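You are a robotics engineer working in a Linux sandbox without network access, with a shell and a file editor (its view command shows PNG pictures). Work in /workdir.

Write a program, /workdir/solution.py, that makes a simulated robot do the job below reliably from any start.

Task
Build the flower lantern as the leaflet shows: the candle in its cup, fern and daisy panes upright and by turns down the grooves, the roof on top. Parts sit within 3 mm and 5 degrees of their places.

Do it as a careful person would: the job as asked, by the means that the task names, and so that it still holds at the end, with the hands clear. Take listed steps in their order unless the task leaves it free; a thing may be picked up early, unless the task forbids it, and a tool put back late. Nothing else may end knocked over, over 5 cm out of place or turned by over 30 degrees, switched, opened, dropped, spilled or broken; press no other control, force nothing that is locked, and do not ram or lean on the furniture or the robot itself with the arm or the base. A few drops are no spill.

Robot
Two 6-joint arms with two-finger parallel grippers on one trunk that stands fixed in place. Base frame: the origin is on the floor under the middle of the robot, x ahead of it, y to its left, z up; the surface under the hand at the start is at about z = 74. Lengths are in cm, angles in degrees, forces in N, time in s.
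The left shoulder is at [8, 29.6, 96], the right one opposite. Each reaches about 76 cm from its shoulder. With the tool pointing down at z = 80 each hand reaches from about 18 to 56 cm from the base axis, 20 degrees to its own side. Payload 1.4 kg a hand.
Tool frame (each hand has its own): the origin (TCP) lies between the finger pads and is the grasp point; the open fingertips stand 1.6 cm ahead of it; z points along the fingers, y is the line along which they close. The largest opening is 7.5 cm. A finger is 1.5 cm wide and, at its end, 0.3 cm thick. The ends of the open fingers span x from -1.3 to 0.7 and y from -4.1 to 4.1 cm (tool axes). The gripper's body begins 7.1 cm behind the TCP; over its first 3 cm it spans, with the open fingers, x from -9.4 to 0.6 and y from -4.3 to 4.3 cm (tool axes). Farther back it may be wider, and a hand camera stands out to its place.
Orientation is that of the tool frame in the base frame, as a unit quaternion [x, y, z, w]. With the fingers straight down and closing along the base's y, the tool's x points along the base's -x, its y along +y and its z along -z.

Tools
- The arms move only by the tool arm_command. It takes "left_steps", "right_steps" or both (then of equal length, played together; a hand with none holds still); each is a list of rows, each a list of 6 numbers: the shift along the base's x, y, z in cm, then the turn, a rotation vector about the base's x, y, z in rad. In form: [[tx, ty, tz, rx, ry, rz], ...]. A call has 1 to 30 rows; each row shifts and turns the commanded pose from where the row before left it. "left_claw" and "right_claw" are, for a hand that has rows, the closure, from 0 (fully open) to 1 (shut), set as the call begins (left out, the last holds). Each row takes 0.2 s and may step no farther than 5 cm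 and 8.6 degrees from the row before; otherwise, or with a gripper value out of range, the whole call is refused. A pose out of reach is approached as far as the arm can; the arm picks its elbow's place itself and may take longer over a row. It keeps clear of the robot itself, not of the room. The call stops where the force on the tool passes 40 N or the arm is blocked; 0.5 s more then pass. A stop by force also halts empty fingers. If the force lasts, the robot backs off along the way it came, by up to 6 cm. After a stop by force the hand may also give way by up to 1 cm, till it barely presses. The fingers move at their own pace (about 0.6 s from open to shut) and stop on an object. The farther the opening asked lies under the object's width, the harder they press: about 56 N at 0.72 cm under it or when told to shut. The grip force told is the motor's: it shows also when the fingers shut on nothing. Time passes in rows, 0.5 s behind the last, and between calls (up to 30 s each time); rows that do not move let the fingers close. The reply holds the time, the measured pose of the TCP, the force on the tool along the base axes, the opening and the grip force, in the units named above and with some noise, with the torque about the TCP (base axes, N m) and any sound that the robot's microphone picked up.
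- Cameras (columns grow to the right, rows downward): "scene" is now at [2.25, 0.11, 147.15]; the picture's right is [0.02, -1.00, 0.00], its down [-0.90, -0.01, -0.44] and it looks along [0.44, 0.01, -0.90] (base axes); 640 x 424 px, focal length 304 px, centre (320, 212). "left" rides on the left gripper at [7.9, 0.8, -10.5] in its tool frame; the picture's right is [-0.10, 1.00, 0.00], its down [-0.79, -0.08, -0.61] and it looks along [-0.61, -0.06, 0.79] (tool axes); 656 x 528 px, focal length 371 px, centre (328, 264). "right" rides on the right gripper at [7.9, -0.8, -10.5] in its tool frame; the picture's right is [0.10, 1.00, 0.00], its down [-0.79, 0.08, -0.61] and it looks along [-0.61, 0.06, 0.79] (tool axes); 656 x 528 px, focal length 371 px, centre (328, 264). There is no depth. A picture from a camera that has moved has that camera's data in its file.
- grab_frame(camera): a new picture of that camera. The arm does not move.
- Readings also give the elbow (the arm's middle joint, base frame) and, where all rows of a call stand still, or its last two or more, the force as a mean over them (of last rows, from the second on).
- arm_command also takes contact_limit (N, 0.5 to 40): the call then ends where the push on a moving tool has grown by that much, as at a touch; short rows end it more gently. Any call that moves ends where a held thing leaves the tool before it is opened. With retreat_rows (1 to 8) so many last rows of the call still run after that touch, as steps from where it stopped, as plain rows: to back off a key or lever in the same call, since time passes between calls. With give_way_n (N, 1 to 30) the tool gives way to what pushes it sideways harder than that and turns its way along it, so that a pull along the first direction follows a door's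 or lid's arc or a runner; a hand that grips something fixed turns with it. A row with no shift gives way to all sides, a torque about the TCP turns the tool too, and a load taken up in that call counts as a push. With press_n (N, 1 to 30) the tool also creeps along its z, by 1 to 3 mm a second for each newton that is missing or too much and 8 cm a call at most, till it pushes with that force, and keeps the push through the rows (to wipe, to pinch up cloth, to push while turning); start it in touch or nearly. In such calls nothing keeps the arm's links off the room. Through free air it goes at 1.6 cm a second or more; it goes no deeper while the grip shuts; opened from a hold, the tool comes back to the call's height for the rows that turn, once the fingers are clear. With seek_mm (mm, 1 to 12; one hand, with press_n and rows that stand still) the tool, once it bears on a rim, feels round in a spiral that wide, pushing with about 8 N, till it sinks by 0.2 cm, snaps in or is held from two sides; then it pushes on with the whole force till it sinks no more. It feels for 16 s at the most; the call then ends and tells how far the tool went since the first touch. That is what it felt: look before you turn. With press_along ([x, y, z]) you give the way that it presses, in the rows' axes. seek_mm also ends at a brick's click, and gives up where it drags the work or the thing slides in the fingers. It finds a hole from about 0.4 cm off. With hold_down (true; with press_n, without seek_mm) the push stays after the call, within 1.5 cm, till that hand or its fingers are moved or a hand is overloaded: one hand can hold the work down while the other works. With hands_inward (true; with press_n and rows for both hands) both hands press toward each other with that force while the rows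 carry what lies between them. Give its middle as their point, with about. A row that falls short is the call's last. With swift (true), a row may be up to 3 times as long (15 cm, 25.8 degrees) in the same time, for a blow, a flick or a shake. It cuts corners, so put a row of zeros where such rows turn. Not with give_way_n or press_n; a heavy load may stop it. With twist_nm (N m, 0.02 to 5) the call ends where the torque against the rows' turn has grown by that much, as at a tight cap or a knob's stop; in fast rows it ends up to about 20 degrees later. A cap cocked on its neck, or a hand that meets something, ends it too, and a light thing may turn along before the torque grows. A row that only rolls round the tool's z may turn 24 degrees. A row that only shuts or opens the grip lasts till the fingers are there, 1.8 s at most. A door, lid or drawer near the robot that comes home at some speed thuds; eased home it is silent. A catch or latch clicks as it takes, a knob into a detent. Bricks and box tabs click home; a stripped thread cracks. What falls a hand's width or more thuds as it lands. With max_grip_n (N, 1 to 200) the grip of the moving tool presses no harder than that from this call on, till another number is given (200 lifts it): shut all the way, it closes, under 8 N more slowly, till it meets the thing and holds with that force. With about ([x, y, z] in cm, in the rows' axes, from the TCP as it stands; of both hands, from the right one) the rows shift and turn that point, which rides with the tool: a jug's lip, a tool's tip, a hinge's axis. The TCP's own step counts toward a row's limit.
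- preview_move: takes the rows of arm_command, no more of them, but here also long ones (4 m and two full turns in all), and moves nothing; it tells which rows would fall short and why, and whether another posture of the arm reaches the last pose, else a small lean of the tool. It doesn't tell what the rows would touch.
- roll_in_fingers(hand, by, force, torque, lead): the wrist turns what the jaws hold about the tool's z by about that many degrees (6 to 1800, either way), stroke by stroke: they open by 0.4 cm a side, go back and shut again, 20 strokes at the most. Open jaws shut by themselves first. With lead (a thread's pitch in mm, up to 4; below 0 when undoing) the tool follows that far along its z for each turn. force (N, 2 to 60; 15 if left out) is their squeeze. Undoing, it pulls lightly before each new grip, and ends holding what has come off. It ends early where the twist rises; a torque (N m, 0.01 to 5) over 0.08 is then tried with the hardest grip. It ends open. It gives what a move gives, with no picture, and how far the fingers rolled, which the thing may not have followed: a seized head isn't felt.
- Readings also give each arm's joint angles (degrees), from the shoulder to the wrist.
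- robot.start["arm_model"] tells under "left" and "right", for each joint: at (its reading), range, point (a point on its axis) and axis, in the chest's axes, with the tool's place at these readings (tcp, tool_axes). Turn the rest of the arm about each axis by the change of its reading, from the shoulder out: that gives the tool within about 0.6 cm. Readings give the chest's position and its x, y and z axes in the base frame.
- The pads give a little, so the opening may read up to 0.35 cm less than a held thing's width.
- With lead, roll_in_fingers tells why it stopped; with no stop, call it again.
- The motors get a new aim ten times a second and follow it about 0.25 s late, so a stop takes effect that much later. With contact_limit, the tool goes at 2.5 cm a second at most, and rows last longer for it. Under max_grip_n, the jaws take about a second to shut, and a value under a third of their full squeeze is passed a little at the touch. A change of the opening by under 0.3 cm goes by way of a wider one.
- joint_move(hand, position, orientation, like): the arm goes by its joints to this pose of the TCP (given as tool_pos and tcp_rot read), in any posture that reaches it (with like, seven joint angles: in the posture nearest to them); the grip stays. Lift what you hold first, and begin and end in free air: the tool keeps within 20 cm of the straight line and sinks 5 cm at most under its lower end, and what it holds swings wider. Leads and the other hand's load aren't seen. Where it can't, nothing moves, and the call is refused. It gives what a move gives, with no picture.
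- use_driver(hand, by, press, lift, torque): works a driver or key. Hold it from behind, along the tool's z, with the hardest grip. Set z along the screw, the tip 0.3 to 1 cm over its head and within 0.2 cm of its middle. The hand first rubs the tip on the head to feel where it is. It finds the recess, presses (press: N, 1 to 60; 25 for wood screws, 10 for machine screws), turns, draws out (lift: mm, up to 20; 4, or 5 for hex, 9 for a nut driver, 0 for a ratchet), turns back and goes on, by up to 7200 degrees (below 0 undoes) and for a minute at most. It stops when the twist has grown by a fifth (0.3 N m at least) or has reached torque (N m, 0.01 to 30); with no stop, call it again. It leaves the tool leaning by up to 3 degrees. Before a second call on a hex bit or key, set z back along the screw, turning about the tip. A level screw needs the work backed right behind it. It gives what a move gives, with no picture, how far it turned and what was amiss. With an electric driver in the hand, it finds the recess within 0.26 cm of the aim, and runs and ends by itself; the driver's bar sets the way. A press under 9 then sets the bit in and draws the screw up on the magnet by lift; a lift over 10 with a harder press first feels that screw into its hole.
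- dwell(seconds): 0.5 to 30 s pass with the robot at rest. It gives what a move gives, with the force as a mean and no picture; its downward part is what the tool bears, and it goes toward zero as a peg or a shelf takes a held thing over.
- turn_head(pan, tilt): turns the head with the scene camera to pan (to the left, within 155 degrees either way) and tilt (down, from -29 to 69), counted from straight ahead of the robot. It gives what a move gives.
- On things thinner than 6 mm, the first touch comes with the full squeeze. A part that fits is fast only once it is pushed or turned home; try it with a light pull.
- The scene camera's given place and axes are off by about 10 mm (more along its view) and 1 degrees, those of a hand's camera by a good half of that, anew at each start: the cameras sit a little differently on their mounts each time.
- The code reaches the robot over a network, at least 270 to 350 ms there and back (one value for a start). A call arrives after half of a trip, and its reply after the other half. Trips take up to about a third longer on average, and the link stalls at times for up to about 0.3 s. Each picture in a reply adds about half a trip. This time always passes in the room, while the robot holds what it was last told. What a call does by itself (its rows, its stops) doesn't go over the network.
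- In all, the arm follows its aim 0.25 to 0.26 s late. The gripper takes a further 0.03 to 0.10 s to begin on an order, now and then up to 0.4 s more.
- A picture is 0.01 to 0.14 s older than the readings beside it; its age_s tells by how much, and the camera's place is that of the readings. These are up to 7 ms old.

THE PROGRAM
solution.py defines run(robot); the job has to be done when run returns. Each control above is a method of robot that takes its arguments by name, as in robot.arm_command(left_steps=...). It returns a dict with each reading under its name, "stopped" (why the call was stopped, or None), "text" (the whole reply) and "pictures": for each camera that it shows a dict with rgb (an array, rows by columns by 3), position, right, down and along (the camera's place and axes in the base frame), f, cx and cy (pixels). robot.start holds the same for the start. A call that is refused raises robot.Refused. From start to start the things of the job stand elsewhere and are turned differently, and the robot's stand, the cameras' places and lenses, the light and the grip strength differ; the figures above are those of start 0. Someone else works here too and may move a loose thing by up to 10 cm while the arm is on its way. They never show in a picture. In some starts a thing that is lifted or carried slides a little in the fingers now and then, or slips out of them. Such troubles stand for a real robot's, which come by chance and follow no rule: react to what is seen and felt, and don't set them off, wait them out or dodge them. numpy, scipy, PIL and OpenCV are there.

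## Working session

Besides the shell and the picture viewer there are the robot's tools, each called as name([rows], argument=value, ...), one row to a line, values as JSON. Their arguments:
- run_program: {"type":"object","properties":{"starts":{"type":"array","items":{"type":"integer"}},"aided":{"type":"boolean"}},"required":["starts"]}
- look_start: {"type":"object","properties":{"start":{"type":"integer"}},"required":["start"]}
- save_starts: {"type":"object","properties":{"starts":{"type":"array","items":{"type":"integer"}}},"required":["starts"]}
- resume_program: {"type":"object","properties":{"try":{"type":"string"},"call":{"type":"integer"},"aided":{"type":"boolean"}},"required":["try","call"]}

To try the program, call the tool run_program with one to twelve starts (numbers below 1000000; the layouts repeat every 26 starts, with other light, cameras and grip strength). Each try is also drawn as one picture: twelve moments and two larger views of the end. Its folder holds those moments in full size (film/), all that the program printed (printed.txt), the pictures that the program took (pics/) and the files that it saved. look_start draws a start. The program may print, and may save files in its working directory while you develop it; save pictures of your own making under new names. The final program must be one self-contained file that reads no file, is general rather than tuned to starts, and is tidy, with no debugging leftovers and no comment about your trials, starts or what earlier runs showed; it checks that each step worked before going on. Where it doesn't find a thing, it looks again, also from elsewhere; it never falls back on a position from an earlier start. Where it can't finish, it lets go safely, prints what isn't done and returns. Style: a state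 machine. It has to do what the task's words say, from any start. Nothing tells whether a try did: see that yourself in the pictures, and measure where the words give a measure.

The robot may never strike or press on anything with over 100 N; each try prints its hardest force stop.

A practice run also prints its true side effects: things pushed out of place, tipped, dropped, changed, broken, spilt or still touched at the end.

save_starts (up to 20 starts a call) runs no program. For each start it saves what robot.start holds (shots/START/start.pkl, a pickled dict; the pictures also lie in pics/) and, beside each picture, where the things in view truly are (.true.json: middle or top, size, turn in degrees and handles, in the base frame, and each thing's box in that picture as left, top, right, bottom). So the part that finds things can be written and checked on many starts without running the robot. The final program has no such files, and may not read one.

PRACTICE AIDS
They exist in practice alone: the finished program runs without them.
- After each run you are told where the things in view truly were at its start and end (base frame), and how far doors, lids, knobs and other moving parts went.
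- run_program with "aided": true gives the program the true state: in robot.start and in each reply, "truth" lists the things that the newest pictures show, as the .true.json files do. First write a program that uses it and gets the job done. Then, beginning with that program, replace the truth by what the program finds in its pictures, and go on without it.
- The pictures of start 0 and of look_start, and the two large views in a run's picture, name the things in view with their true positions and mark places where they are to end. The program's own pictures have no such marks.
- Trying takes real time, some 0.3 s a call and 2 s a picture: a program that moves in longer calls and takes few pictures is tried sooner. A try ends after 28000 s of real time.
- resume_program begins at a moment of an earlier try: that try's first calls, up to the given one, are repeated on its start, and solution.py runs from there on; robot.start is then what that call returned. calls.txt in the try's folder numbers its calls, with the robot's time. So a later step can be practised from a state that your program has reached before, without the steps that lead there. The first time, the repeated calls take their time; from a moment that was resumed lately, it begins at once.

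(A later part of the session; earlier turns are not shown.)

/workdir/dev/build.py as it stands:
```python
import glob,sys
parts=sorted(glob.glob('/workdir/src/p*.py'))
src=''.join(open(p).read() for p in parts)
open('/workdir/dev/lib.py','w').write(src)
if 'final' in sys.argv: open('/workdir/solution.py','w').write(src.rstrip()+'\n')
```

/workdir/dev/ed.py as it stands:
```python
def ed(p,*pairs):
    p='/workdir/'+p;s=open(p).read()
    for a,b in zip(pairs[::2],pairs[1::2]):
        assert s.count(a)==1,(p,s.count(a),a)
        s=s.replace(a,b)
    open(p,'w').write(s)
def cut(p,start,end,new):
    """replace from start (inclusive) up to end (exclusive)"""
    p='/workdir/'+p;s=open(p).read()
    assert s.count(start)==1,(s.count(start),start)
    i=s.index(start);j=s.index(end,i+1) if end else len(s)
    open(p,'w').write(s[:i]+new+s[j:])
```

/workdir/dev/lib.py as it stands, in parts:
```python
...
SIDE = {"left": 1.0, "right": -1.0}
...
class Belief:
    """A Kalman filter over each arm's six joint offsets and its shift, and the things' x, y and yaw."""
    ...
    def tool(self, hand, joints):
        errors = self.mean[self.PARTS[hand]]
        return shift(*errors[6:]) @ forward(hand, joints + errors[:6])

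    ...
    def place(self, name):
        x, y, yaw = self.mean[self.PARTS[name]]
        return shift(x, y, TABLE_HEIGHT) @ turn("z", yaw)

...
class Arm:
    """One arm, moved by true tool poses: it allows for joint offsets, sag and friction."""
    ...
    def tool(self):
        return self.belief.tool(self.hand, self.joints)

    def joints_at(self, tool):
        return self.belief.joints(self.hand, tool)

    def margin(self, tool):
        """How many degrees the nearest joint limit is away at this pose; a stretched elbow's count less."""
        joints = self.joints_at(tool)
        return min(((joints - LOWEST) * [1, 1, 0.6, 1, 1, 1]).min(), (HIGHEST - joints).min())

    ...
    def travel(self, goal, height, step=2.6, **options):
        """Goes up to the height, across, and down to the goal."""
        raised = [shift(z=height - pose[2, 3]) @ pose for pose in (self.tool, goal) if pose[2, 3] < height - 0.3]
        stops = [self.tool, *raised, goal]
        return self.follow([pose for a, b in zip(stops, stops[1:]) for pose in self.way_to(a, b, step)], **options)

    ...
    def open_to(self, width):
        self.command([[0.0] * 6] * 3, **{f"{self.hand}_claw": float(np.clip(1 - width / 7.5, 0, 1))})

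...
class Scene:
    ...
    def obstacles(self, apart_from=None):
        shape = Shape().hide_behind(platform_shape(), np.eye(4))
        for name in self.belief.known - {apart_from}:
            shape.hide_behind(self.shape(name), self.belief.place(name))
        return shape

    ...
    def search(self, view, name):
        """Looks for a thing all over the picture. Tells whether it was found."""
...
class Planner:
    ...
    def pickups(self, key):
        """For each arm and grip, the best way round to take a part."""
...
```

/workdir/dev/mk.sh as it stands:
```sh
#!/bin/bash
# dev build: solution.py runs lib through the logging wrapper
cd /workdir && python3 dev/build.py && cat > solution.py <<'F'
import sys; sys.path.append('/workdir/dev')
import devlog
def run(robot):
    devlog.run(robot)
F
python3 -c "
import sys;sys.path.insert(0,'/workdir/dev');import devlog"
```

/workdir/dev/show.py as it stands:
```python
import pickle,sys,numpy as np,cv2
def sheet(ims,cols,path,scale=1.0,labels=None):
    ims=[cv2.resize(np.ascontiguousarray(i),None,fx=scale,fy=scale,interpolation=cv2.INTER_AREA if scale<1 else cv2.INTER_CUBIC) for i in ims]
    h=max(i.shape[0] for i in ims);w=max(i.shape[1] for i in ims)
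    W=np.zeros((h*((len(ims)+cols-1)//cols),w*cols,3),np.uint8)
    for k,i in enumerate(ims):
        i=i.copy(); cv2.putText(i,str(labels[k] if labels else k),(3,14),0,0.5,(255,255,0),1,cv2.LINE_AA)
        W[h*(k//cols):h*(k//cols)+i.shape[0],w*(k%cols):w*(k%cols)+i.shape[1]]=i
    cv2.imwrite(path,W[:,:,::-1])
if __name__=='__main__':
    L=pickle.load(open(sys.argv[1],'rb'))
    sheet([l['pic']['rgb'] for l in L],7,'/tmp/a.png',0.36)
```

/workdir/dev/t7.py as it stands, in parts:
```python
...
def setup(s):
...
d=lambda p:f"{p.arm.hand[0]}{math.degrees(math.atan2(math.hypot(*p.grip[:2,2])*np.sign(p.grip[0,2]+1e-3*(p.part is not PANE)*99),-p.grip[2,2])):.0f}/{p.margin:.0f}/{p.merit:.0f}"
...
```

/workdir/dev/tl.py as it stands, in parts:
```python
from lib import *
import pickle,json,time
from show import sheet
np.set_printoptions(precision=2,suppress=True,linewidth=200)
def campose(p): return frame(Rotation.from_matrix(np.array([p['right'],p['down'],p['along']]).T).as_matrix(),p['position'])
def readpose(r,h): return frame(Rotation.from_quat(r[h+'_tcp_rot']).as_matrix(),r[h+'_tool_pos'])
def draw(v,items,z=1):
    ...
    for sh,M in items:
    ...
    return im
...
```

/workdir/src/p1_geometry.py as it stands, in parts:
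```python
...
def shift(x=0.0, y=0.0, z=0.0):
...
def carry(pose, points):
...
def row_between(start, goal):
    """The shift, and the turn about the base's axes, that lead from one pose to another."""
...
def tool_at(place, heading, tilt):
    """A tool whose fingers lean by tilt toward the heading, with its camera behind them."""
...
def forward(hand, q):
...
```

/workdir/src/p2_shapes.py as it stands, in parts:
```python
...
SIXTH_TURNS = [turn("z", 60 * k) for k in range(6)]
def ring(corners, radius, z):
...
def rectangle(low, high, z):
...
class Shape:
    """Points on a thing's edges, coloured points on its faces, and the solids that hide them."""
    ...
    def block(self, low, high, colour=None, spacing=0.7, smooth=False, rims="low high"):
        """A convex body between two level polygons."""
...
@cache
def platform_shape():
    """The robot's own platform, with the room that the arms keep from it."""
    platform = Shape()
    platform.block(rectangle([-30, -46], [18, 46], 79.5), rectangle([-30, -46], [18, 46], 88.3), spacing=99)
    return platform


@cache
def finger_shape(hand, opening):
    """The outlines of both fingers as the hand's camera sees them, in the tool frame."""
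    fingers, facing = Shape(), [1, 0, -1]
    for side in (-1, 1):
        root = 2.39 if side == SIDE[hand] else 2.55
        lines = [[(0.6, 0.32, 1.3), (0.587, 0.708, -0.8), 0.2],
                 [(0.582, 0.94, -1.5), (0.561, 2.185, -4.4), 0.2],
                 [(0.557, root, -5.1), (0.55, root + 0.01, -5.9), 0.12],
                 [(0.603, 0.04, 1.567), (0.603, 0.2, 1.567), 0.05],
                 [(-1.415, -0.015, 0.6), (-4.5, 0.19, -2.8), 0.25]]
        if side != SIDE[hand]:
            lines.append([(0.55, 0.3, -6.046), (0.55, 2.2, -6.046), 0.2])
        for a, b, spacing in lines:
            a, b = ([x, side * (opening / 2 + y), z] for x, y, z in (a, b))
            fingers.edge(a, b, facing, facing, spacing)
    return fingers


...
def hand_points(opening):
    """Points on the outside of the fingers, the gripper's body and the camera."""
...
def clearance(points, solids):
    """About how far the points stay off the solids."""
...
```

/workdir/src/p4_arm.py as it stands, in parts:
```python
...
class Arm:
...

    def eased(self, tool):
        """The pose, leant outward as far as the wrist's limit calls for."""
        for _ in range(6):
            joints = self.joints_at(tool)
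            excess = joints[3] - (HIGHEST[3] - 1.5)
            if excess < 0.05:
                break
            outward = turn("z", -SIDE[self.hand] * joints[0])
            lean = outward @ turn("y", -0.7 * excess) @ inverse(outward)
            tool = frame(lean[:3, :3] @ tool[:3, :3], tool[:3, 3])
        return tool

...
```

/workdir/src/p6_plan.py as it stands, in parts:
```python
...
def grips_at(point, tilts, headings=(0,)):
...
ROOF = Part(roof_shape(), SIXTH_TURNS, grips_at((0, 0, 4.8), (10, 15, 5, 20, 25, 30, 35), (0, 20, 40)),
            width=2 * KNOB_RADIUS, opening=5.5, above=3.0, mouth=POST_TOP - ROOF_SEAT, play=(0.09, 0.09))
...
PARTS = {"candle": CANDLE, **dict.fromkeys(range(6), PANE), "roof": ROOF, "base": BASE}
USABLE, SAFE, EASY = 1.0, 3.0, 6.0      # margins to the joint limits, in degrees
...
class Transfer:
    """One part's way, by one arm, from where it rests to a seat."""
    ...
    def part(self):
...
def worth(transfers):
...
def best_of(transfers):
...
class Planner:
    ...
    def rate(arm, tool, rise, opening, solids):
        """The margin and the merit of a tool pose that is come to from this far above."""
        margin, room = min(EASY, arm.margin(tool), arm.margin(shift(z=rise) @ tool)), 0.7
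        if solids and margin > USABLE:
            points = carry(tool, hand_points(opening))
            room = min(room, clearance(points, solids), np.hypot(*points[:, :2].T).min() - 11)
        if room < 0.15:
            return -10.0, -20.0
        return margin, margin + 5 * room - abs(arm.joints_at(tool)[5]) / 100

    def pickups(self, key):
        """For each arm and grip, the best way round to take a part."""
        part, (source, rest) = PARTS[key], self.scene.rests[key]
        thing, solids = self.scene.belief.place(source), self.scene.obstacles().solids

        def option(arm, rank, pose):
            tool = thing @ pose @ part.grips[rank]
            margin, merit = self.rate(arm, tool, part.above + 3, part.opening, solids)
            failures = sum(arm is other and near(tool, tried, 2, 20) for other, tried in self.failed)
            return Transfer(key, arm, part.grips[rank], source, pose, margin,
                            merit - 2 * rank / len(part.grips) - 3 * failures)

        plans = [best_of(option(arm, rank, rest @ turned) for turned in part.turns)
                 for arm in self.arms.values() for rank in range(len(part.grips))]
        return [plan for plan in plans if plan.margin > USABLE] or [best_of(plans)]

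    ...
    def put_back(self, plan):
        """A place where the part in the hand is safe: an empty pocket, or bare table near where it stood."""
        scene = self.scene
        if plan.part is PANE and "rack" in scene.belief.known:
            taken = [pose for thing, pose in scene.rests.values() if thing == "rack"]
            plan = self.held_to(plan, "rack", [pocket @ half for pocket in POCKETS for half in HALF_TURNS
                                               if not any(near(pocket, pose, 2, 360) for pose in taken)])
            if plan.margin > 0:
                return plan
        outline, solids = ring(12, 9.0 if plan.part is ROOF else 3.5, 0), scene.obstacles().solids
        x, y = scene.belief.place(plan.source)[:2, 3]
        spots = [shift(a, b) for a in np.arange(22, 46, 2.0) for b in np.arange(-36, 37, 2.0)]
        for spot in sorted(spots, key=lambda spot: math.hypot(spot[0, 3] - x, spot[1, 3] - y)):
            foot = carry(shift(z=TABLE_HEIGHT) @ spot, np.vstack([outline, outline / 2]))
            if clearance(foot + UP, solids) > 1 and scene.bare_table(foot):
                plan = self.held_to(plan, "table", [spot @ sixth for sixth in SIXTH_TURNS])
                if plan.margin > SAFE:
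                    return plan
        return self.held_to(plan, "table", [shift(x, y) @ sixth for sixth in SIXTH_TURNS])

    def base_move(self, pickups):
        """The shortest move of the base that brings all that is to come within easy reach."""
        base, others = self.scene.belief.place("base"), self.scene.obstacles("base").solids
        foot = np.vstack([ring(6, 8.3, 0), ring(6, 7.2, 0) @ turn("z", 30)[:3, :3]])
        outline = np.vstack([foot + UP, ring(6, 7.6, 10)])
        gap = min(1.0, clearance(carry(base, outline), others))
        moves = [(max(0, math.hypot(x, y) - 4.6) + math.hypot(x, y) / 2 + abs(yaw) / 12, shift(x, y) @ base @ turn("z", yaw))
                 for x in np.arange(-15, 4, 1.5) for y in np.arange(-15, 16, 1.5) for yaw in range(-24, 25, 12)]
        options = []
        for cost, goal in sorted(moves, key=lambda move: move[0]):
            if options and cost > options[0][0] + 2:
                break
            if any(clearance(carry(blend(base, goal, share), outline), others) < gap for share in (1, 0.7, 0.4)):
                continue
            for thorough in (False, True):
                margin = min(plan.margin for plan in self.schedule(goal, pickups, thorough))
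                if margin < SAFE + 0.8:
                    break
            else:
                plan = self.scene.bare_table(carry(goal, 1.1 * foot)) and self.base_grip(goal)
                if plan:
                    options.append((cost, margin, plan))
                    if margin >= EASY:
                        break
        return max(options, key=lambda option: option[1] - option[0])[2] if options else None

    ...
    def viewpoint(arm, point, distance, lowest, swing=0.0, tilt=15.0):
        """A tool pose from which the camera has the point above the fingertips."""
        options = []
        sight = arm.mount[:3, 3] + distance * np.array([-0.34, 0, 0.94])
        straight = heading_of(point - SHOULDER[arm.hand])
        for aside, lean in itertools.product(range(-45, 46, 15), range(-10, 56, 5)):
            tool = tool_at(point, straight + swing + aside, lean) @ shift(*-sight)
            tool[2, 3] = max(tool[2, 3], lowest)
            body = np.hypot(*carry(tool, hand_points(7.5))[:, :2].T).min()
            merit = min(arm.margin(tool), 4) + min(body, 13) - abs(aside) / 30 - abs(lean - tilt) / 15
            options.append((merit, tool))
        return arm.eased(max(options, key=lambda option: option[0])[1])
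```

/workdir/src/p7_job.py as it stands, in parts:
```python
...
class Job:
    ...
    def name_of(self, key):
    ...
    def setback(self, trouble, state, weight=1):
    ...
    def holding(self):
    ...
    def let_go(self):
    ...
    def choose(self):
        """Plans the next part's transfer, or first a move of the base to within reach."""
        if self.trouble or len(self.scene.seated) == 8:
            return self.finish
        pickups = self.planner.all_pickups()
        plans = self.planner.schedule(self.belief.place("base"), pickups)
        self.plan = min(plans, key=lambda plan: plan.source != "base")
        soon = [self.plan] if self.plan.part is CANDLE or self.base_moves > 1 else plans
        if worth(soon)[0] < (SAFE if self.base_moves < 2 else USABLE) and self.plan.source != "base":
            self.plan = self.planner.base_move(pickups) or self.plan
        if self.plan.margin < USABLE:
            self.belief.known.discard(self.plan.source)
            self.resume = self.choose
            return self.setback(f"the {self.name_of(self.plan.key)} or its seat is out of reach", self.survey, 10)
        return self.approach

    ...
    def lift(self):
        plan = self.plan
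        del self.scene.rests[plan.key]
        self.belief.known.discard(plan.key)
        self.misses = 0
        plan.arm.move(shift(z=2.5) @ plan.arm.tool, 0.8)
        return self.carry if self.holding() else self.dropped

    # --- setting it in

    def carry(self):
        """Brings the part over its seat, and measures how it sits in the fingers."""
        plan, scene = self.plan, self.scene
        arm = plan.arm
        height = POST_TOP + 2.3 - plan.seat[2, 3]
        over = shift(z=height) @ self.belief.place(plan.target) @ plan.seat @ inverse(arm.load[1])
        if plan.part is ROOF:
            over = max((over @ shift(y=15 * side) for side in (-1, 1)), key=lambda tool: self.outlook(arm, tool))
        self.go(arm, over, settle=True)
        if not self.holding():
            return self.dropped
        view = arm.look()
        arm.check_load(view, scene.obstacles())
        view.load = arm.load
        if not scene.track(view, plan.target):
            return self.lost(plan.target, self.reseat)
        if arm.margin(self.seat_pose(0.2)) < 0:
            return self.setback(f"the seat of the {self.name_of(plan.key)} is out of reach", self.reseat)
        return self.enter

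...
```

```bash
        self.plan, self.misses = self.planner.put_back(self.plan), 0
        return self.set_down if self.plan.target == "table" else self.carry

    def set_down(self):
        """Sets what the hand holds on the table."""
        plan = self.plan
        arm, place = plan.arm, shift(z=TABLE_HEIGHT) @ plan.seat
        goal = place @ inverse(arm.load[1])
        if plan.part is BASE:
            self.base_moves += 1
            arm.travel(shift(z=2) @ goal, goal[2, 3] + 3.5, 0.6)
        else:
            self.go(arm, shift(z=2) @ goal, settle=True)
        if self.holding():
            arm.move(goal, 0.25, contact_limit=TOUCH)
        place = arm.tool @ arm.load[1]
        self.let_go()
        if plan.part is PANE:
            return self.give_up("the rack cannot take the pane back")
        if plan.part is BASE:
            place = place @ inverse(plan.pickup)
        else:
            self.scene.rests[plan.key] = plan.key, np.eye(4)
        self.belief.put(plan.key, place, 0.6, 4)
        if self.scene.track(self.look_at(arm, plan.key), plan.key):
            return self.choose
        return self.lost(plan.key, self.choose)

    # --- checking

    def sighted(self, thing, pose):
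        """Looks, from up to three sides, how the part rests on a thing where it should have this pose."""
        plan, scene = self.plan, self.scene
        shape = pane_shape(scene.kinds[plan.key]) if plan.part is PANE else plan.part.shape
        placed = self.belief.place(thing) @ pose
        edge_on = heading_of(placed[:3, 0]) - heading_of(placed[:3, 3] - SHOULDER[plan.arm.hand])
        swings = sorted((0, -35, 35), key=lambda swing: plan.part is PANE and abs(wrap(swing - edge_on, 180)) < 30)
        scene.rests[plan.key], found = (thing, pose), None
        self.belief.loosen(thing, 0.2, 1)
        for swing in swings:
            view = self.look_at(plan.arm, thing, swing=swing, tilt=25 if plan.part is ROOF else 15)
            if scene.track(view, thing) or scene.search(view, thing):
                rest = scene.find_part(view, thing, plan.key, shape)
                found = found if rest is None else rest
                if rest is not None and self.in_place(rest, pose):
                    return rest
        return found

    def in_place(self, rest, seat):
        off = inverse(seat) @ rest
        return abs(off[2, 3]) < 0.25 and np.hypot(*off[:2, 3]) < 0.4 and lean_of(off) < (2 if self.plan.part is ROOF else 4)

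    def verify(self):
        """Looks whether the part sits in its seat; one that is askew will be taken again."""
        plan, scene = self.plan, self.scene
        rest = self.sighted(plan.target, plan.seat)
        if rest is None:
            return self.seek
        if plan.target == "base" and self.in_place(rest, plan.seat):
            scene.seated[plan.key] = plan.groove
            return self.choose
        scene.rests[plan.key] = plan.target, rest
        return self.setback(f"the {self.name_of(plan.key)} is not yet in its place", self.choose, 3)

    def dropped(self):
        self.let_go()
        return self.setback(f"the {self.name_of(self.plan.key)} has slipped out of the fingers", self.verify)

    def seek(self):
        """Looks for a part that is not in its seat."""
        plan, scene = self.plan, self.scene
        if plan.part is not PANE:
            scene.rests[plan.key] = plan.key, np.eye(4)
            return self.lost(plan.key, self.choose)
        rest = self.sighted(plan.source, plan.pickup)
        if rest is None:
            del scene.rests[plan.key]
            return self.give_up(f"the {self.name_of(plan.key)} is not to be found")
        return self.choose

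    def finish(self):
        if self.busy:
            self.park(self.busy)
        undone = [self.name_of(key) for key in PARTS if key != "base" and key not in self.scene.seated]
        print(f"Not done, as {self.trouble}. Not in place: {', '.join(undone)}." if undone else "The lantern is built.")


def run(robot):
    Job(robot).run()
E
python3 - <<'E'
import sys;sys.path.insert(0,'/workdir/dev')
from ed import *
ed('dev/devlog.py',"wrapload('take');wrapload('check_load')","""wrapload('check_load')
_follow=lib.Arm.follow
def follow(self,path,settle=False,**k):
    ok=_follow(self,path,settle,**k);d=lib.row_between(path[-1],self.tool)*[10,10,10,57.3,57.3,57.3]
    if not ok or (settle and abs(d[:3]).max()>2.5): print('    move',ok,settle,d.round(1),'sag',(self.sag*[10,10,10,57.3,57.3,57.3]).round(1))
    return ok
lib.Arm.follow=follow""",
"pocket {p.pocket}","key {p.key}",
"    spy=Spy(robot);job=lib.Job(spy);state=job.wake","    spy=Spy(robot);job=lib.Job(spy);state=job.wake\n    if os.path.exists('/workdir/dev/hook.py'): exec(open('/workdir/dev/hook.py').read(),dict(job=job,lib=lib,spy=spy,np=np))",
"if l[0].isalpha() and not l.split()[0].isupper() and not l.startswith('offsets'): print(l.rstrip()[:100])","if l[0].isalpha() and not l.split()[0].isupper() and not l.startswith('offsets'): print(l.rstrip()[:140])")
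ed('dev/t7.py','sc.pockets=','sc.kinds=',"B.known.discard('candle');sc.candle_in=True","B.known.discard('candle');sc.seated['candle']=None;sc.rests['candle']='base',S[0].seat","goal=m.seat@inverse(m.pickup)","goal=shift(z=74)@m.seat@inverse(m.pickup)","line=f'{s:2d} c '+d(S[0])","line=f'{s:2d} c{B.place(\"candle\")[:2,3]} h{heading_of(-(B.place(\"candle\")@S[0].pickup@S[0].grip)[:3,0]):.0f} '+d(S[0])")
E
dev/mk.sh; cd dev; (python3 t7.py 0 > /tmp/t70 2>&1 &  python3 t7.py 1 > /tmp/t71 2>&1; wait); sort -n /tmp/t70 /tmp/t71
```

```text
 0 c[26.2 -2.6] h-82 l23/6/19 e6 l5/6/17 l25/6/16 l15/6/17 r25/6/17 l5/6/17 l10/6/18 r10/6/18 4s
 1 c[ 27.9 -14.5] h-74 l23/6/19 e6 l5/6/17 l15/6/17 l15/6/17 r20/6/17 l5/6/18 l5/6/18 r10/6/18 4s
 2 c[29.5 -8.1] h63 r23/6/19 e-9 move l [-1.5  1.5] -12 l5/6/18 l25/6/16 l10/6/18 l10/6/18 l5/6/18 l25/6/16 r15/6/17 11s
 3 c[23.1 11.4] h-161 l20/-0/10 e6 l5/6/18 l5/6/18 l10/6/17 l5/6/17 l10/6/18 l5/6/18 r15/6/17 3s
 4 c[24.1 -4.3] h89 r23/6/17 e6 l5/6/18 l5/6/18 l5/6/18 l5/6/17 l5/6/18 l5/6/18 r15/6/17 4s
 5 c[ 32.8 -25.7] h39 r23/6/19 e6 l10/6/18 r10/6/18 l20/6/17 r5/6/18 l10/6/18 l20/6/17 r10/6/18 2s
 6 c[ 30.6 -15.4] h-65 l23/6/19 e6 l5/6/18 l5/6/17 l10/6/17 l5/6/18 l5/6/18 l25/6/15 r15/6/17 4s
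 7 c[ 31.8 -17.5] h-67 l23/6/19 e-9 move l [-4.5  6. ] -12 l5/6/18 l25/6/16 l5/6/18 l20/6/17 l5/6/18 l10/6/18 r10/6/18 29s
 8 c[30.5 -1.4] h-63 l23/6/19 e-9 move l [-3.   1.5] -0 l5/6/17 l20/6/16 l10/6/18 l5/6/18 l5/6/17 l25/6/15 r15/6/17 8s
 9 c[ 25.5 -19.9] h-76 l23/6/19 e-9 move l [-3.   1.5] -0 l5/6/17 l25/6/16 l15/6/17 r20/6/17 l5/6/18 l10/6/18 r10/6/18 6s
10 c[35.  -4.1] h-46 l23/6/19 e-9 move l [-3.   1.5] -0 l5/6/17 l10/6/18 l25/6/15 l5/6/17 l10/6/18 l25/6/15 r25/6/17 10s
11 c[22.5  7. ] h-161 l29/1/10 e-4 NOMOVE l5/-4/7 l5/6/18 l5/6/18 l5/6/18 l5/6/18 l5/6/18 l10/6/18 45s
12 c[ 24.9 -12. ] h-89 l23/6/19 e4 l5/6/17 r25/4/15 l15/6/17 r20/6/17 l5/6/17 l15/6/17 r10/6/18 3s
13 c[34.4 -0.9] h-55 l23/6/19 e-9 move r [-4.5  3. ] 24 l5/6/17 l25/6/16 l25/6/16 r25/6/16 l10/6/18 l10/6/18 r10/6/18 22s
14 c[ 24.1 -24.2] h-85 r23/6/15 e6 r15/6/18 l10/6/18 l10/6/18 r5/6/18 r15/6/18 r5/6/18 r10/6/18 3s
15 c[ 20.5 -28.4] h39 r29/0/11 e6 r25/6/14 r10/6/18 l5/6/17 r10/6/18 l10/6/18 l10/6/18 r10/6/18 3s
16 c[ 24.5 -13.7] h-85 l23/6/18 e3 move l [0. 0.] -12 l5/6/18 l5/6/18 l15/6/17 l5/6/17 l5/6/18 l10/6/17 r10/6/18 8s
17 c[ 28.8 -13.4] h-66 l23/6/19 e4 l5/6/17 l10/6/18 l5/6/18 l5/6/18 l5/6/18 l25/4/13 r10/6/18 3s
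18 c[ 27.9 -26.7] h76 r23/6/18 e6 r15/6/18 r10/6/18 l15/6/17 r10/6/18 l5/6/18 l10/6/18 r10/6/18 3s
19 c[ 20.5 -25.6] h48 r29/1/12 e6 r10/6/18 r5/6/18 l15/6/17 r5/6/18 r10/6/18 r5/6/18 r10/6/18 3s
20 c[ 36.4 -18.8] h24 r23/6/19 e-10 move r [-7.5  4.5] -24 l5/6/18 l25/6/16 l10/6/18 l10/6/18 l5/6/17 l25/6/16 r10/6/18 29s
21 c[25.5 -8.6] h79 r23/6/19 e6 l5/6/18 l5/6/17 l5/6/18 l5/6/18 l5/6/18 l5/6/18 r10/6/18 4s
22 c[ 33.7 -23.6] h41 r23/6/18 e6 l5/6/17 r20/6/17 l20/6/17 r10/6/18 l10/6/18 l10/6/18 r10/6/18 3s
23 c[ 49.4 -21. ] h15 r23/6/19 e0 move l [-1.5  0. ] -0 r25/6/16 l25/6/17 l15/6/17 r10/6/18 l15/6/17 l25/6/17 r35/6/16 3s
24 c[25.3  0.7] h78 r23/6/19 e6 l5/6/18 l5/6/17 l20/6/16 l5/6/17 l5/6/18 l15/6/17 r20/6/17 4s
25 c[28.2 -9.3] h132 r23/6/18 e6 r15/6/17 r10/6/18 l25/6/16 r10/6/18 l15/6/17 l15/6/17 r10/6/18 2s
```

```bash
cd /workdir/dev; export OMP_NUM_THREADS=1 OPENBLAS_NUM_THREADS=1; cat > m23.py <<'E'
from t7 import *
sc,arms,pl=setup(11);B=sc.belief
print(B.place('rack')[:2,3],B.mean[23],B.place('base')[:2,3])
for k in range(6):
    P=pl.pickups(k);print(k,(B.place('rack')@POCKETS[k])[:2,3],*map(d,P))
    if P[0].margin<1:
        for h,a in arms.items():
            for t in PANE.turns:
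                for g in PANE.grips[::2]:
                    T=B.place('rack')@POCKETS[k]@t@g;pts=carry(T,hand_points(3.0))
                    print(h,a.joints_at(T).round(0),round(a.margin(T),1),round(a.margin(shift(z=6.4)@T),1),round(clearance(pts,platform_shape().solids),1),round(clearance(pts,sc.obstacles().solids[1:]),1))
E
python3 m23.py; python3 -c "
import cv2;a=[cv2.imread(f'/workdir/shots/{s}/pics/000_scene.png') for s in(11,15)];cv2.imwrite('/tmp/a.png',cv2.hconcat(a))"
```

```text
[28.7 30.9] -51.0 [34.9  8.9]
0 [21.36 30.11] l5/-4/-2
left [  5. -15. 152.  40.  86. -46.] 23.4 29.0 -0.6 0.9
left [  8. -11. 149.  42.  90. -43.] 25.7 27.8 -0.4 0.9
left [ 11.  -6. 147.  43.  93. -39.] 28.2 26.4 -0.2 0.9
left [-14. -29. 159.  38.  68. -63.] 15.7 28.4 -1.2 0.9
left [ -7. -20. 155.  48.  94. 122.] -4.3 -4.3 -1.1 0.9
left [-12. -23. 157.  46.  90. 117.] 1.1 1.1 -1.5 0.9
left [-18. -25. 159.  44.  85. 111.] 6.7 6.7 -1.8 0.9
left [  9.  -4. 144.  59. 106. 141.] -23.2 -23.2 -0.2 0.9
right [ 74.  79.  14.  91.  94. 125.] -9.1 -9.1 -0.6 0.9
right [ 73.  79.  14.  88.  90. 124.] -9.1 -9.1 -0.4 0.9
right [ 72.  79.  14.  85.  86. 123.] -9.1 -9.1 -0.2 0.9
right [ 78.  80.  14. 103. 109. 132.] -14.9 -20.3 -1.2 0.9
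right [ 77.  79.  14.  84.  86. -52.] -9.1 -9.1 -1.1 0.9
right [ 78.  79.  14.  87.  90. -51.] -9.1 -9.1 -1.5 0.9
right [ 79.  80.  14.  89.  94. -50.] -9.1 -9.1 -1.8 0.9
right [ 73.  78.  14.  74.  69. -54.] -9.1 -9.1 -0.2 0.9
1 [26.4  23.89] l5/6/9 l10/6/9 l0/6/9 l15/6/8 l-5/6/8
2 [26.18 34.01] l5/6/9 l10/6/9 l0/6/8 l15/6/8 l-5/6/8
3 [31.22 27.79] l5/6/9 l10/6/9 l0/6/9 l15/6/8 l-5/6/8 l20/6/8 l25/6/7
4 [31.   37.91] l5/6/9 l10/6/9 l0/6/8 l15/6/8 l-5/6/8 l20/6/7 l25/6/7
5 [36.04 31.69] l5/6/9 l10/6/9 l0/6/8 l15/6/8 l-5/6/8 l20/6/8 l25/6/7
```

View /tmp/a.png

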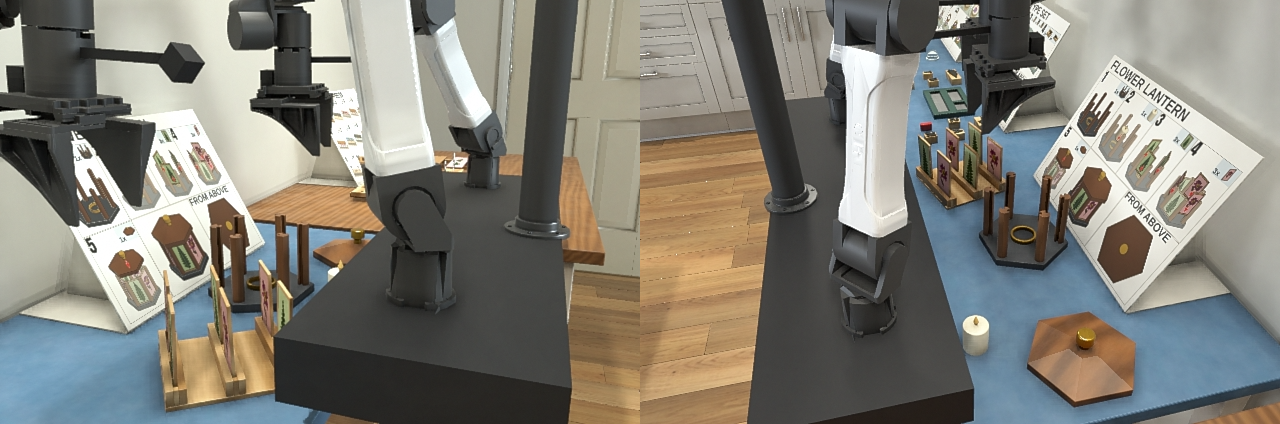

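```bash
cd /workdir; cat > solution.py <<'E'
import sys; sys.path.append('/workdir/dev')
from tl import *
import re
def run(robot):
    B=Belief();arms={h:Arm(robot,h,B) for h in SIDE}
    for h in sorted(SIDE,key=lambda h:SIDE[h]*arms[h].tool[1,3]): arms[h].travel(tool_at([30,40*SIDE[h],103],20*SIDE[h],15),100)
    S=Shape();S.block(rectangle([-30,-45],[16.5,45],81),rectangle([-30,-45],[16.5,45],87.3),spacing=99)
    a=arms['right'];first=True
    for y,z,hd,t,op in[(-28,78.1,0,23,6.2),(-28,78.1,85,23,6.2),(-28,78.1,-85,23,6.2),(-28,78.1,60,23,6.2),(-28,78.1,0,0,6.2),(-28,78.1,0,-10,6.2),(-28,78.1,0,-20,6.2),(-28,78.1,40,-15,6.2),(-28,78.1,90,0,6.2),(-5,78.1,0,23,6.2),(-5,78.1,85,23,6.2),(-5,78.1,0,-15,6.2),(-5,78.1,120,23,6.2),(-30,83.6,51,5,3),(-30,83.6,51,25,3),(-30,83.6,0,5,3),(-30,83.6,90,5,3),(-30,83.6,20,15,3),(-10,84.4,0,20,3),(-28,78.8,0,10,5.5)]:
        a.open_to(op)
        G=lambda x:tool_at([x,y,z],hd,t)
        xs=np.arange(34,14,-.1);cl=np.array([clearance(carry(G(x),hand_points(op)),S.solids) for x in xs]);x0=xs[np.argmax(cl<3.5)] if (cl<3.5).any() else 24
        x0=min(x0,36);P=[a.aim,shift(z=100-z)@G(x0),G(x0)]+[G(x0-.3*k) for k in range(1,28)]
        r=robot.preview_move(right_steps=[row_between(p,q).tolist() for p,q in zip(P,P[1:])])
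        if first: print(r['text'][:500],[k for k in r]);first=False
        m=re.search(r'[Rr]ows? (\d+)',r['text']);k=int(m[1]) if m else None
        print((y,z,hd,t),k and (round(P[k][0,3],1),round(clearance(carry(P[k],hand_points(op)),S.solids),1),round(a.margin(P[k]))),r['text'][m.start():m.start()+90] if m else r['text'][:60])
E
```

```text
(no output)
```

run_program(starts=[15])

```text
start 15: the program ran to its end; ended at 45 s after 42 calls; force stops 0; side effects: none; picture: runs/017_start15/film.png
truly, at the start (base frame, cm): lantern base middle [35.3, -7.2, 79.6], turned -83.0 degrees; battery candle middle [20.5, -28.4, 77.2], turned 144.0 degrees; fern pane middle [21.6, 17.8, 79.6], turned -74.0 degrees; daisy pane middle [24.0, 10.1, 79.6], turned -74.0 degrees; fern pane middle [30.0, 11.8, 79.6], turned -74.0 degrees; daisy pane middle [27.9, 19.5, 79.6], turned -74.0 degrees; fern pane middle [33.6, 21.1, 79.6], turned -74.0 degrees; daisy pane middle [35.7, 13.4, 79.6], turned -74.0 degrees; lantern roof middle [34.9, -34.3, 76.7], turned 179.0 degrees; pane stand middle [28.8, 15.6, 75.2], turned -74.0 degrees; letter a block middle [33.0, 36.0, 75.2], turned -87.0 degrees; letter k block middle [26.0, 36.0, 75.2], turned -85.0 degrees; leaflet middle [54.7, -7.0, 87.3], turned -90.0 degrees; daisy block middle [40.6, 40.5, 75.2], turned -88.0 degrees; letter s block middle [33.5, 42.5, 75.2], turned -95.0 degrees; locking wedge middle [26.0, 42.5, 75.0], turned -90.0 degrees
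truly, at the end (base frame, cm): lantern base middle [35.3, -7.2, 79.6], turned -83.0 degrees; battery candle middle [20.5, -28.4, 77.2], turned 144.0 degrees; fern pane middle [21.6, 17.8, 79.6], turned -74.0 degrees; daisy pane middle [24.0, 10.1, 79.6], turned -74.0 degrees; fern pane middle [30.0, 11.8, 79.6], turned -74.0 degrees; daisy pane middle [27.9, 19.5, 79.6], turned -74.0 degrees; fern pane middle [33.6, 21.1, 79.6], turned -74.0 degrees; daisy pane middle [35.7, 13.4, 79.6], turned -74.0 degrees; lantern roof middle [34.9, -34.3, 76.7], turned 179.0 degrees; locking wedge middle [26.0, 42.5, 75.0], turned -90.0 degrees; letter s block middle [33.5, 42.5, 75.2], turned -95.0 degrees; letter a block middle [33.0, 36.0, 75.2], turned -87.0 degrees; letter k block middle [26.0, 36.0, 75.2], turned -85.0 degrees; daisy block middle [40.6, 40.5, 75.2], turned -88.0 degrees; type chase middle [35.0, 57.0, 74.7], turned -90.0 degrees; leaflet middle [54.7, 57.0, 87.3], turned -90.0 degrees
1.0, -4.0] degrees about the base axes) ['stopped', 'text', 'right hand would fall short', 'pictures']
(-28, 78.1, 0, 23) (np.float64(30.1), np.float64(-1.4), 22) row 15, 16, 17, 18, 19, 20, 21, 22, 23, 24, 25, 26, 27, 28, 29 (row 15: the arm would meet
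(-28, 78.1, 85, 23) (np.float64(22.0), np.float64(-0.4), 15) row 15, 16, 17, 18, 19, 20, 21, 22, 23, 24, 25, 26, 27, 28, 29 (row 15: the arm would meet
(-28, 78.1, -85, 23) (np.float64(21.7), np.float64(-0.7), 16) row 16, 17, 18, 19, 20, 21, 22, 23, 24, 25, 26, 27, 28, 29 (row 16: the arm would meet the
(-28, 78.1, 60, 23) (np.float64(23.1), np.float64(-3.1), 12) row 26, 27, 28, 29 (row 26: the arm would meet the robot's body; short by 0.4 cm and 0.0 d
(-28, 78.1, 0, 0) None every row is in reach
(-28, 78.1, 0, -10) None every row is in reach
(-28, 78.1, 0, -20) (np.float64(27.2), np.float64(10.9), -7) row 1 (row 1: joint 4 at its end (1 is at the shoulder); short by 4.6 cm and 15.0 degrees;
(-28, 78.1, 40, -15) (np.float64(28.2), np.float64(10.9), -2) row 1 (row 1: joint 4 at its end (1 is at the shoulder); short by 1.4 cm and 8.0 degrees; 
(-28, 78.1, 90, 0) (np.float64(21.5), np.float64(-0.7), 17) row 16, 17, 18, 19, 20, 21, 22, 23, 24, 25, 26, 27, 28, 29 (row 16: the arm would meet the
(-5, 78.1, 0, 23) (np.float64(30.1), np.float64(-1.4), 52) row 15, 16, 17, 18, 19, 20, 21, 22, 23, 24, 25, 26, 27, 28, 29 (row 15: the arm would meet
(-5, 78.1, 85, 23) (np.float64(22.0), np.float64(-0.4), 36) row 15, 16, 17, 18, 19, 20, 21, 22, 23, 24, 25, 26, 27, 28, 29 (row 15: the arm would meet
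(-5, 78.1, 0, -15) (np.float64(28.2), np.float64(11.3), -9) row 1 (row 1: joint 4 at its end (1 is at the shoulder); short by 8.9 cm and 10.0 degrees;
(-5, 78.1, 120, 23) (np.float64(23.5), np.float64(-0.6), 45) row 17, 18, 19, 20, 21, 22, 23, 24, 25, 26, 27, 28, 29 (row 17: the arm would meet the rob
(-30, 83.6, 51, 5) (np.float64(18.6), np.float64(-0.9), 20) row 22, 23, 24, 25, 26, 27, 28, 29 (row 22: the arm would meet the robot's body; short by 
(-30, 83.6, 51, 25) None every row is in reach
(-30, 83.6, 0, 5) (np.float64(21.2), np.float64(3.5), 26) row 2, 3, 4, 5, 6, 7, 8, 9, 10, 11, 12, 13, 14, 15, 16, 17, 18, 19, 20, 21, 22, 23, 24, 25
(-30, 83.6, 90, 5) (np.float64(18.7), np.float64(-0.9), 18) row 23, 24, 25, 26, 27, 28, 29 (row 23: the arm would meet the robot's body; short by 0.4 
(-30, 83.6, 20, 15) None every row is in reach
(-10, 84.4, 0, 20) None every row is in reach
(-28, 78.8, 0, 10) None every row is in reach
```

```bash
cd /workdir; export OMP_NUM_THREADS=1 OPENBLAS_NUM_THREADS=1; python3 - <<'E'
import sys;sys.path.insert(0,'dev')
from ed import *
cut('src/p2_shapes.py','''@cache
def platform_shape''','''@cache
def finger_shape(''','''@cache
def body_shape():
    """The robot's own platform, its mast and its shoulders."""
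    body = Shape()
    body.block(rectangle([-30, -45], [16.5, 45], 81), rectangle([-30, -45], [16.5, 45], 87.3), spacing=99)
    for x, y, radius, top in ((0, 0, 9, 150), (7, 30, 5.5, 101), (7, -30, 5.5, 101)):
        body.block(ring(8, radius, 87) + [x, y, 0], ring(8, radius, top) + [x, y, 0], spacing=99)
    return body


''')
ed('src/p5_scene.py','platform_shape()','body_shape()')
ed('src/p4_arm.py','''    def eased(self''','''    def room(self, tool, opening):
        """How far the hand stays off the robot's body as the robot itself reckons, without the joint offsets."""
        return clearance(carry(forward(self.hand, self.joints_at(tool)), hand_points(opening)), body_shape().solids)

    def eased(self''')
ed('src/p6_plan.py','''            points = carry(tool, hand_points(opening))
            room = min(room, clearance(points, solids), np.hypot(*points[:, :2].T).min() - 11)
''','''            room = min(room, clearance(carry(tool, hand_points(opening)), solids), arm.room(tool, opening))
''','''            body = np.hypot(*carry(tool, hand_points(7.5))[:, :2].T).min()
            merit = min(arm.margin(tool), 4) + min(body, 13) - abs(aside) / 30 - abs(lean - tilt) / 15
''','''            merit = min(arm.margin(tool), 4) + min(arm.room(tool, 7.5), 3) - abs(aside) / 30 - abs(lean - tilt) / 15
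''','''    def pickups(self, key):
        """For each arm and grip, the best way round to take a part."""
        part, (source, rest) = PARTS[key], self.scene.rests[key]
''','''    def pickups(self, key, grips=None):
        """For each arm and grip, the best way round to take a part."""
        part, (source, rest) = PARTS[key], self.scene.rests[key]
        grips = grips or part.grips
''','tool = thing @ pose @ part.grips[rank]','tool = thing @ pose @ grips[rank]','''Transfer(key, arm, part.grips[rank], source, pose, margin,
                            merit - 2 * rank / len(part.grips) - 3 * failures)''','''Transfer(key, arm, grips[rank], source, pose, margin, merit - 2 * rank / len(grips) - 3 * failures)''',
'for rank in range(len(part.grips))]','for rank in range(len(grips))]',
'''    def base_move(''','''    def candle_move(self):
        """How to fetch a candle that stands too near the robot for the grip that sets it in."""
        return replace(best_of(self.pickups("candle", grips_at((0, 0, 3.6), (10, 0, -5, -10, -15)))), target="table")

    def base_move(''',
'ring(12, 9.0 if plan.part is ROOF else 3.5, 0)','ring(12, 9.0 if plan.part is ROOF else 4.0, 0)','np.arange(22, 46, 2.0)','np.arange(26, 46, 2.0)',
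'[spot @ sixth for sixth in SIXTH_TURNS])','[spot @ turned for turned in plan.part.turns])')
ed('src/p7_job.py','''        if worth(soon)[0] < (SAFE if self.base_moves < 2 else USABLE) and self.plan.source != "base":
''','''        if self.plan.source == "candle" and best_of(pickups["candle"]).margin < SAFE:
            self.plan = best_of([self.plan, self.planner.candle_move()])
            self.setbacks += 2
        elif worth(soon)[0] < (SAFE if self.base_moves < 2 else USABLE) and self.plan.source != "base":
''','''        return self.carry if self.holding() else self.dropped

    # --- setting''','''        if not self.holding():
            return self.dropped
        return self.carry if plan.target == "base" else self.put_back

    # --- setting''','''        self.let_go()
        return self.setback(f"the {self.name_of(self.plan.key)} has slipped out of the fingers", self.verify)''',
'''        self.let_go()
        return self.setback(f"the {self.name_of(self.plan.key)} has slipped out of the fingers",
                            self.seek if self.plan.target == "table" else self.verify)''')
ed('dev/t7.py',"B.known.discard('candle');","line+=' ASIDE '+d(pl.candle_move()) if S[0].margin<3 else '';B.known.discard('candle');")
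E
dev/mk.sh; cd dev; (python3 t7.py 0 > /tmp/t70 2>&1 &  python3 t7.py 1 > /tmp/t71 2>&1; wait); sort -n /tmp/t70 /tmp/t71 | egrep '^ ?(0|3|4|11|12|14|15|16|19|20|23) '
```

```text
 0 c[26.2 -2.6] h68 r23/6/19 e6 l5/6/17 l25/6/16 l15/6/17 r25/6/17 l5/6/17 l10/6/18 r10/6/18 6s
 3 c[23.1 11.4] h-86 l23/6/18 e6 l5/6/18 l5/6/18 l10/6/17 l5/6/17 l10/6/18 l5/6/18 r15/6/17 7s
 4 c[24.1 -4.3] h89 r23/6/19 e6 l5/6/18 l5/6/18 l5/6/18 l5/6/17 l5/6/18 l5/6/18 r15/6/17 11s
11 c[22.5  7. ] h-161 l29/1/11 ASIDE l-10/6/6 e6 l5/6/18 l5/6/18 l5/6/18 l5/6/18 l5/6/18 l5/6/18 l10/6/18 15s
12 c[ 24.9 -12. ] h-74 l23/6/19 e4 l5/6/17 r25/4/15 l15/6/17 r20/6/17 l5/6/17 l15/6/17 r10/6/18 7s
14 c[ 24.1 -24.2] h80 r23/6/18 e6 r10/6/18 l10/6/18 l10/6/18 r5/6/18 r15/6/18 r5/6/18 r10/6/18 12s
15 c[ 20.5 -28.4] h39 r29/0/11 ASIDE r-15/6/7 e6 r15/6/17 r10/6/18 l5/6/17 r10/6/18 l10/6/18 l10/6/18 r10/6/18 8s
16 c[ 24.5 -13.7] h-85 l23/6/19 e3 move l [0. 0.] -12 l5/6/18 l5/6/18 l15/6/17 l5/6/17 l5/6/18 l10/6/17 r10/6/18 27s
19 c[ 20.5 -25.6] h48 r29/1/12 ASIDE r-15/6/7 e6 r10/6/18 r5/6/18 l15/6/17 r5/6/18 r10/6/18 r5/6/18 r10/6/18 9s
20 c[ 36.4 -18.8] h24 r23/6/19 e-10 move r [-7.5  4.5] -24 l5/6/18 l25/6/16 l10/6/18 l10/6/18 l5/6/17 l25/6/16 r10/6/18 65s
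23 c[ 49.4 -21. ] h15 r23/6/19 e0 move l [-1.5  0. ] -0 r25/6/16 l25/6/17 l15/6/17 r10/6/18 l15/6/17 l25/6/17 r35/6/16 6s
```

```bash
cd /workdir; python3 - <<'E'
import sys;sys.path.insert(0,'dev')
from ed import *
ed('src/p4_arm.py','''        return clearance(carry(forward(self.hand''','''        if tool[0, 3] > 36:
            return math.inf
        return clearance(carry(forward(self.hand''')
E
dev/mk.sh
```

```text
(no output)
```

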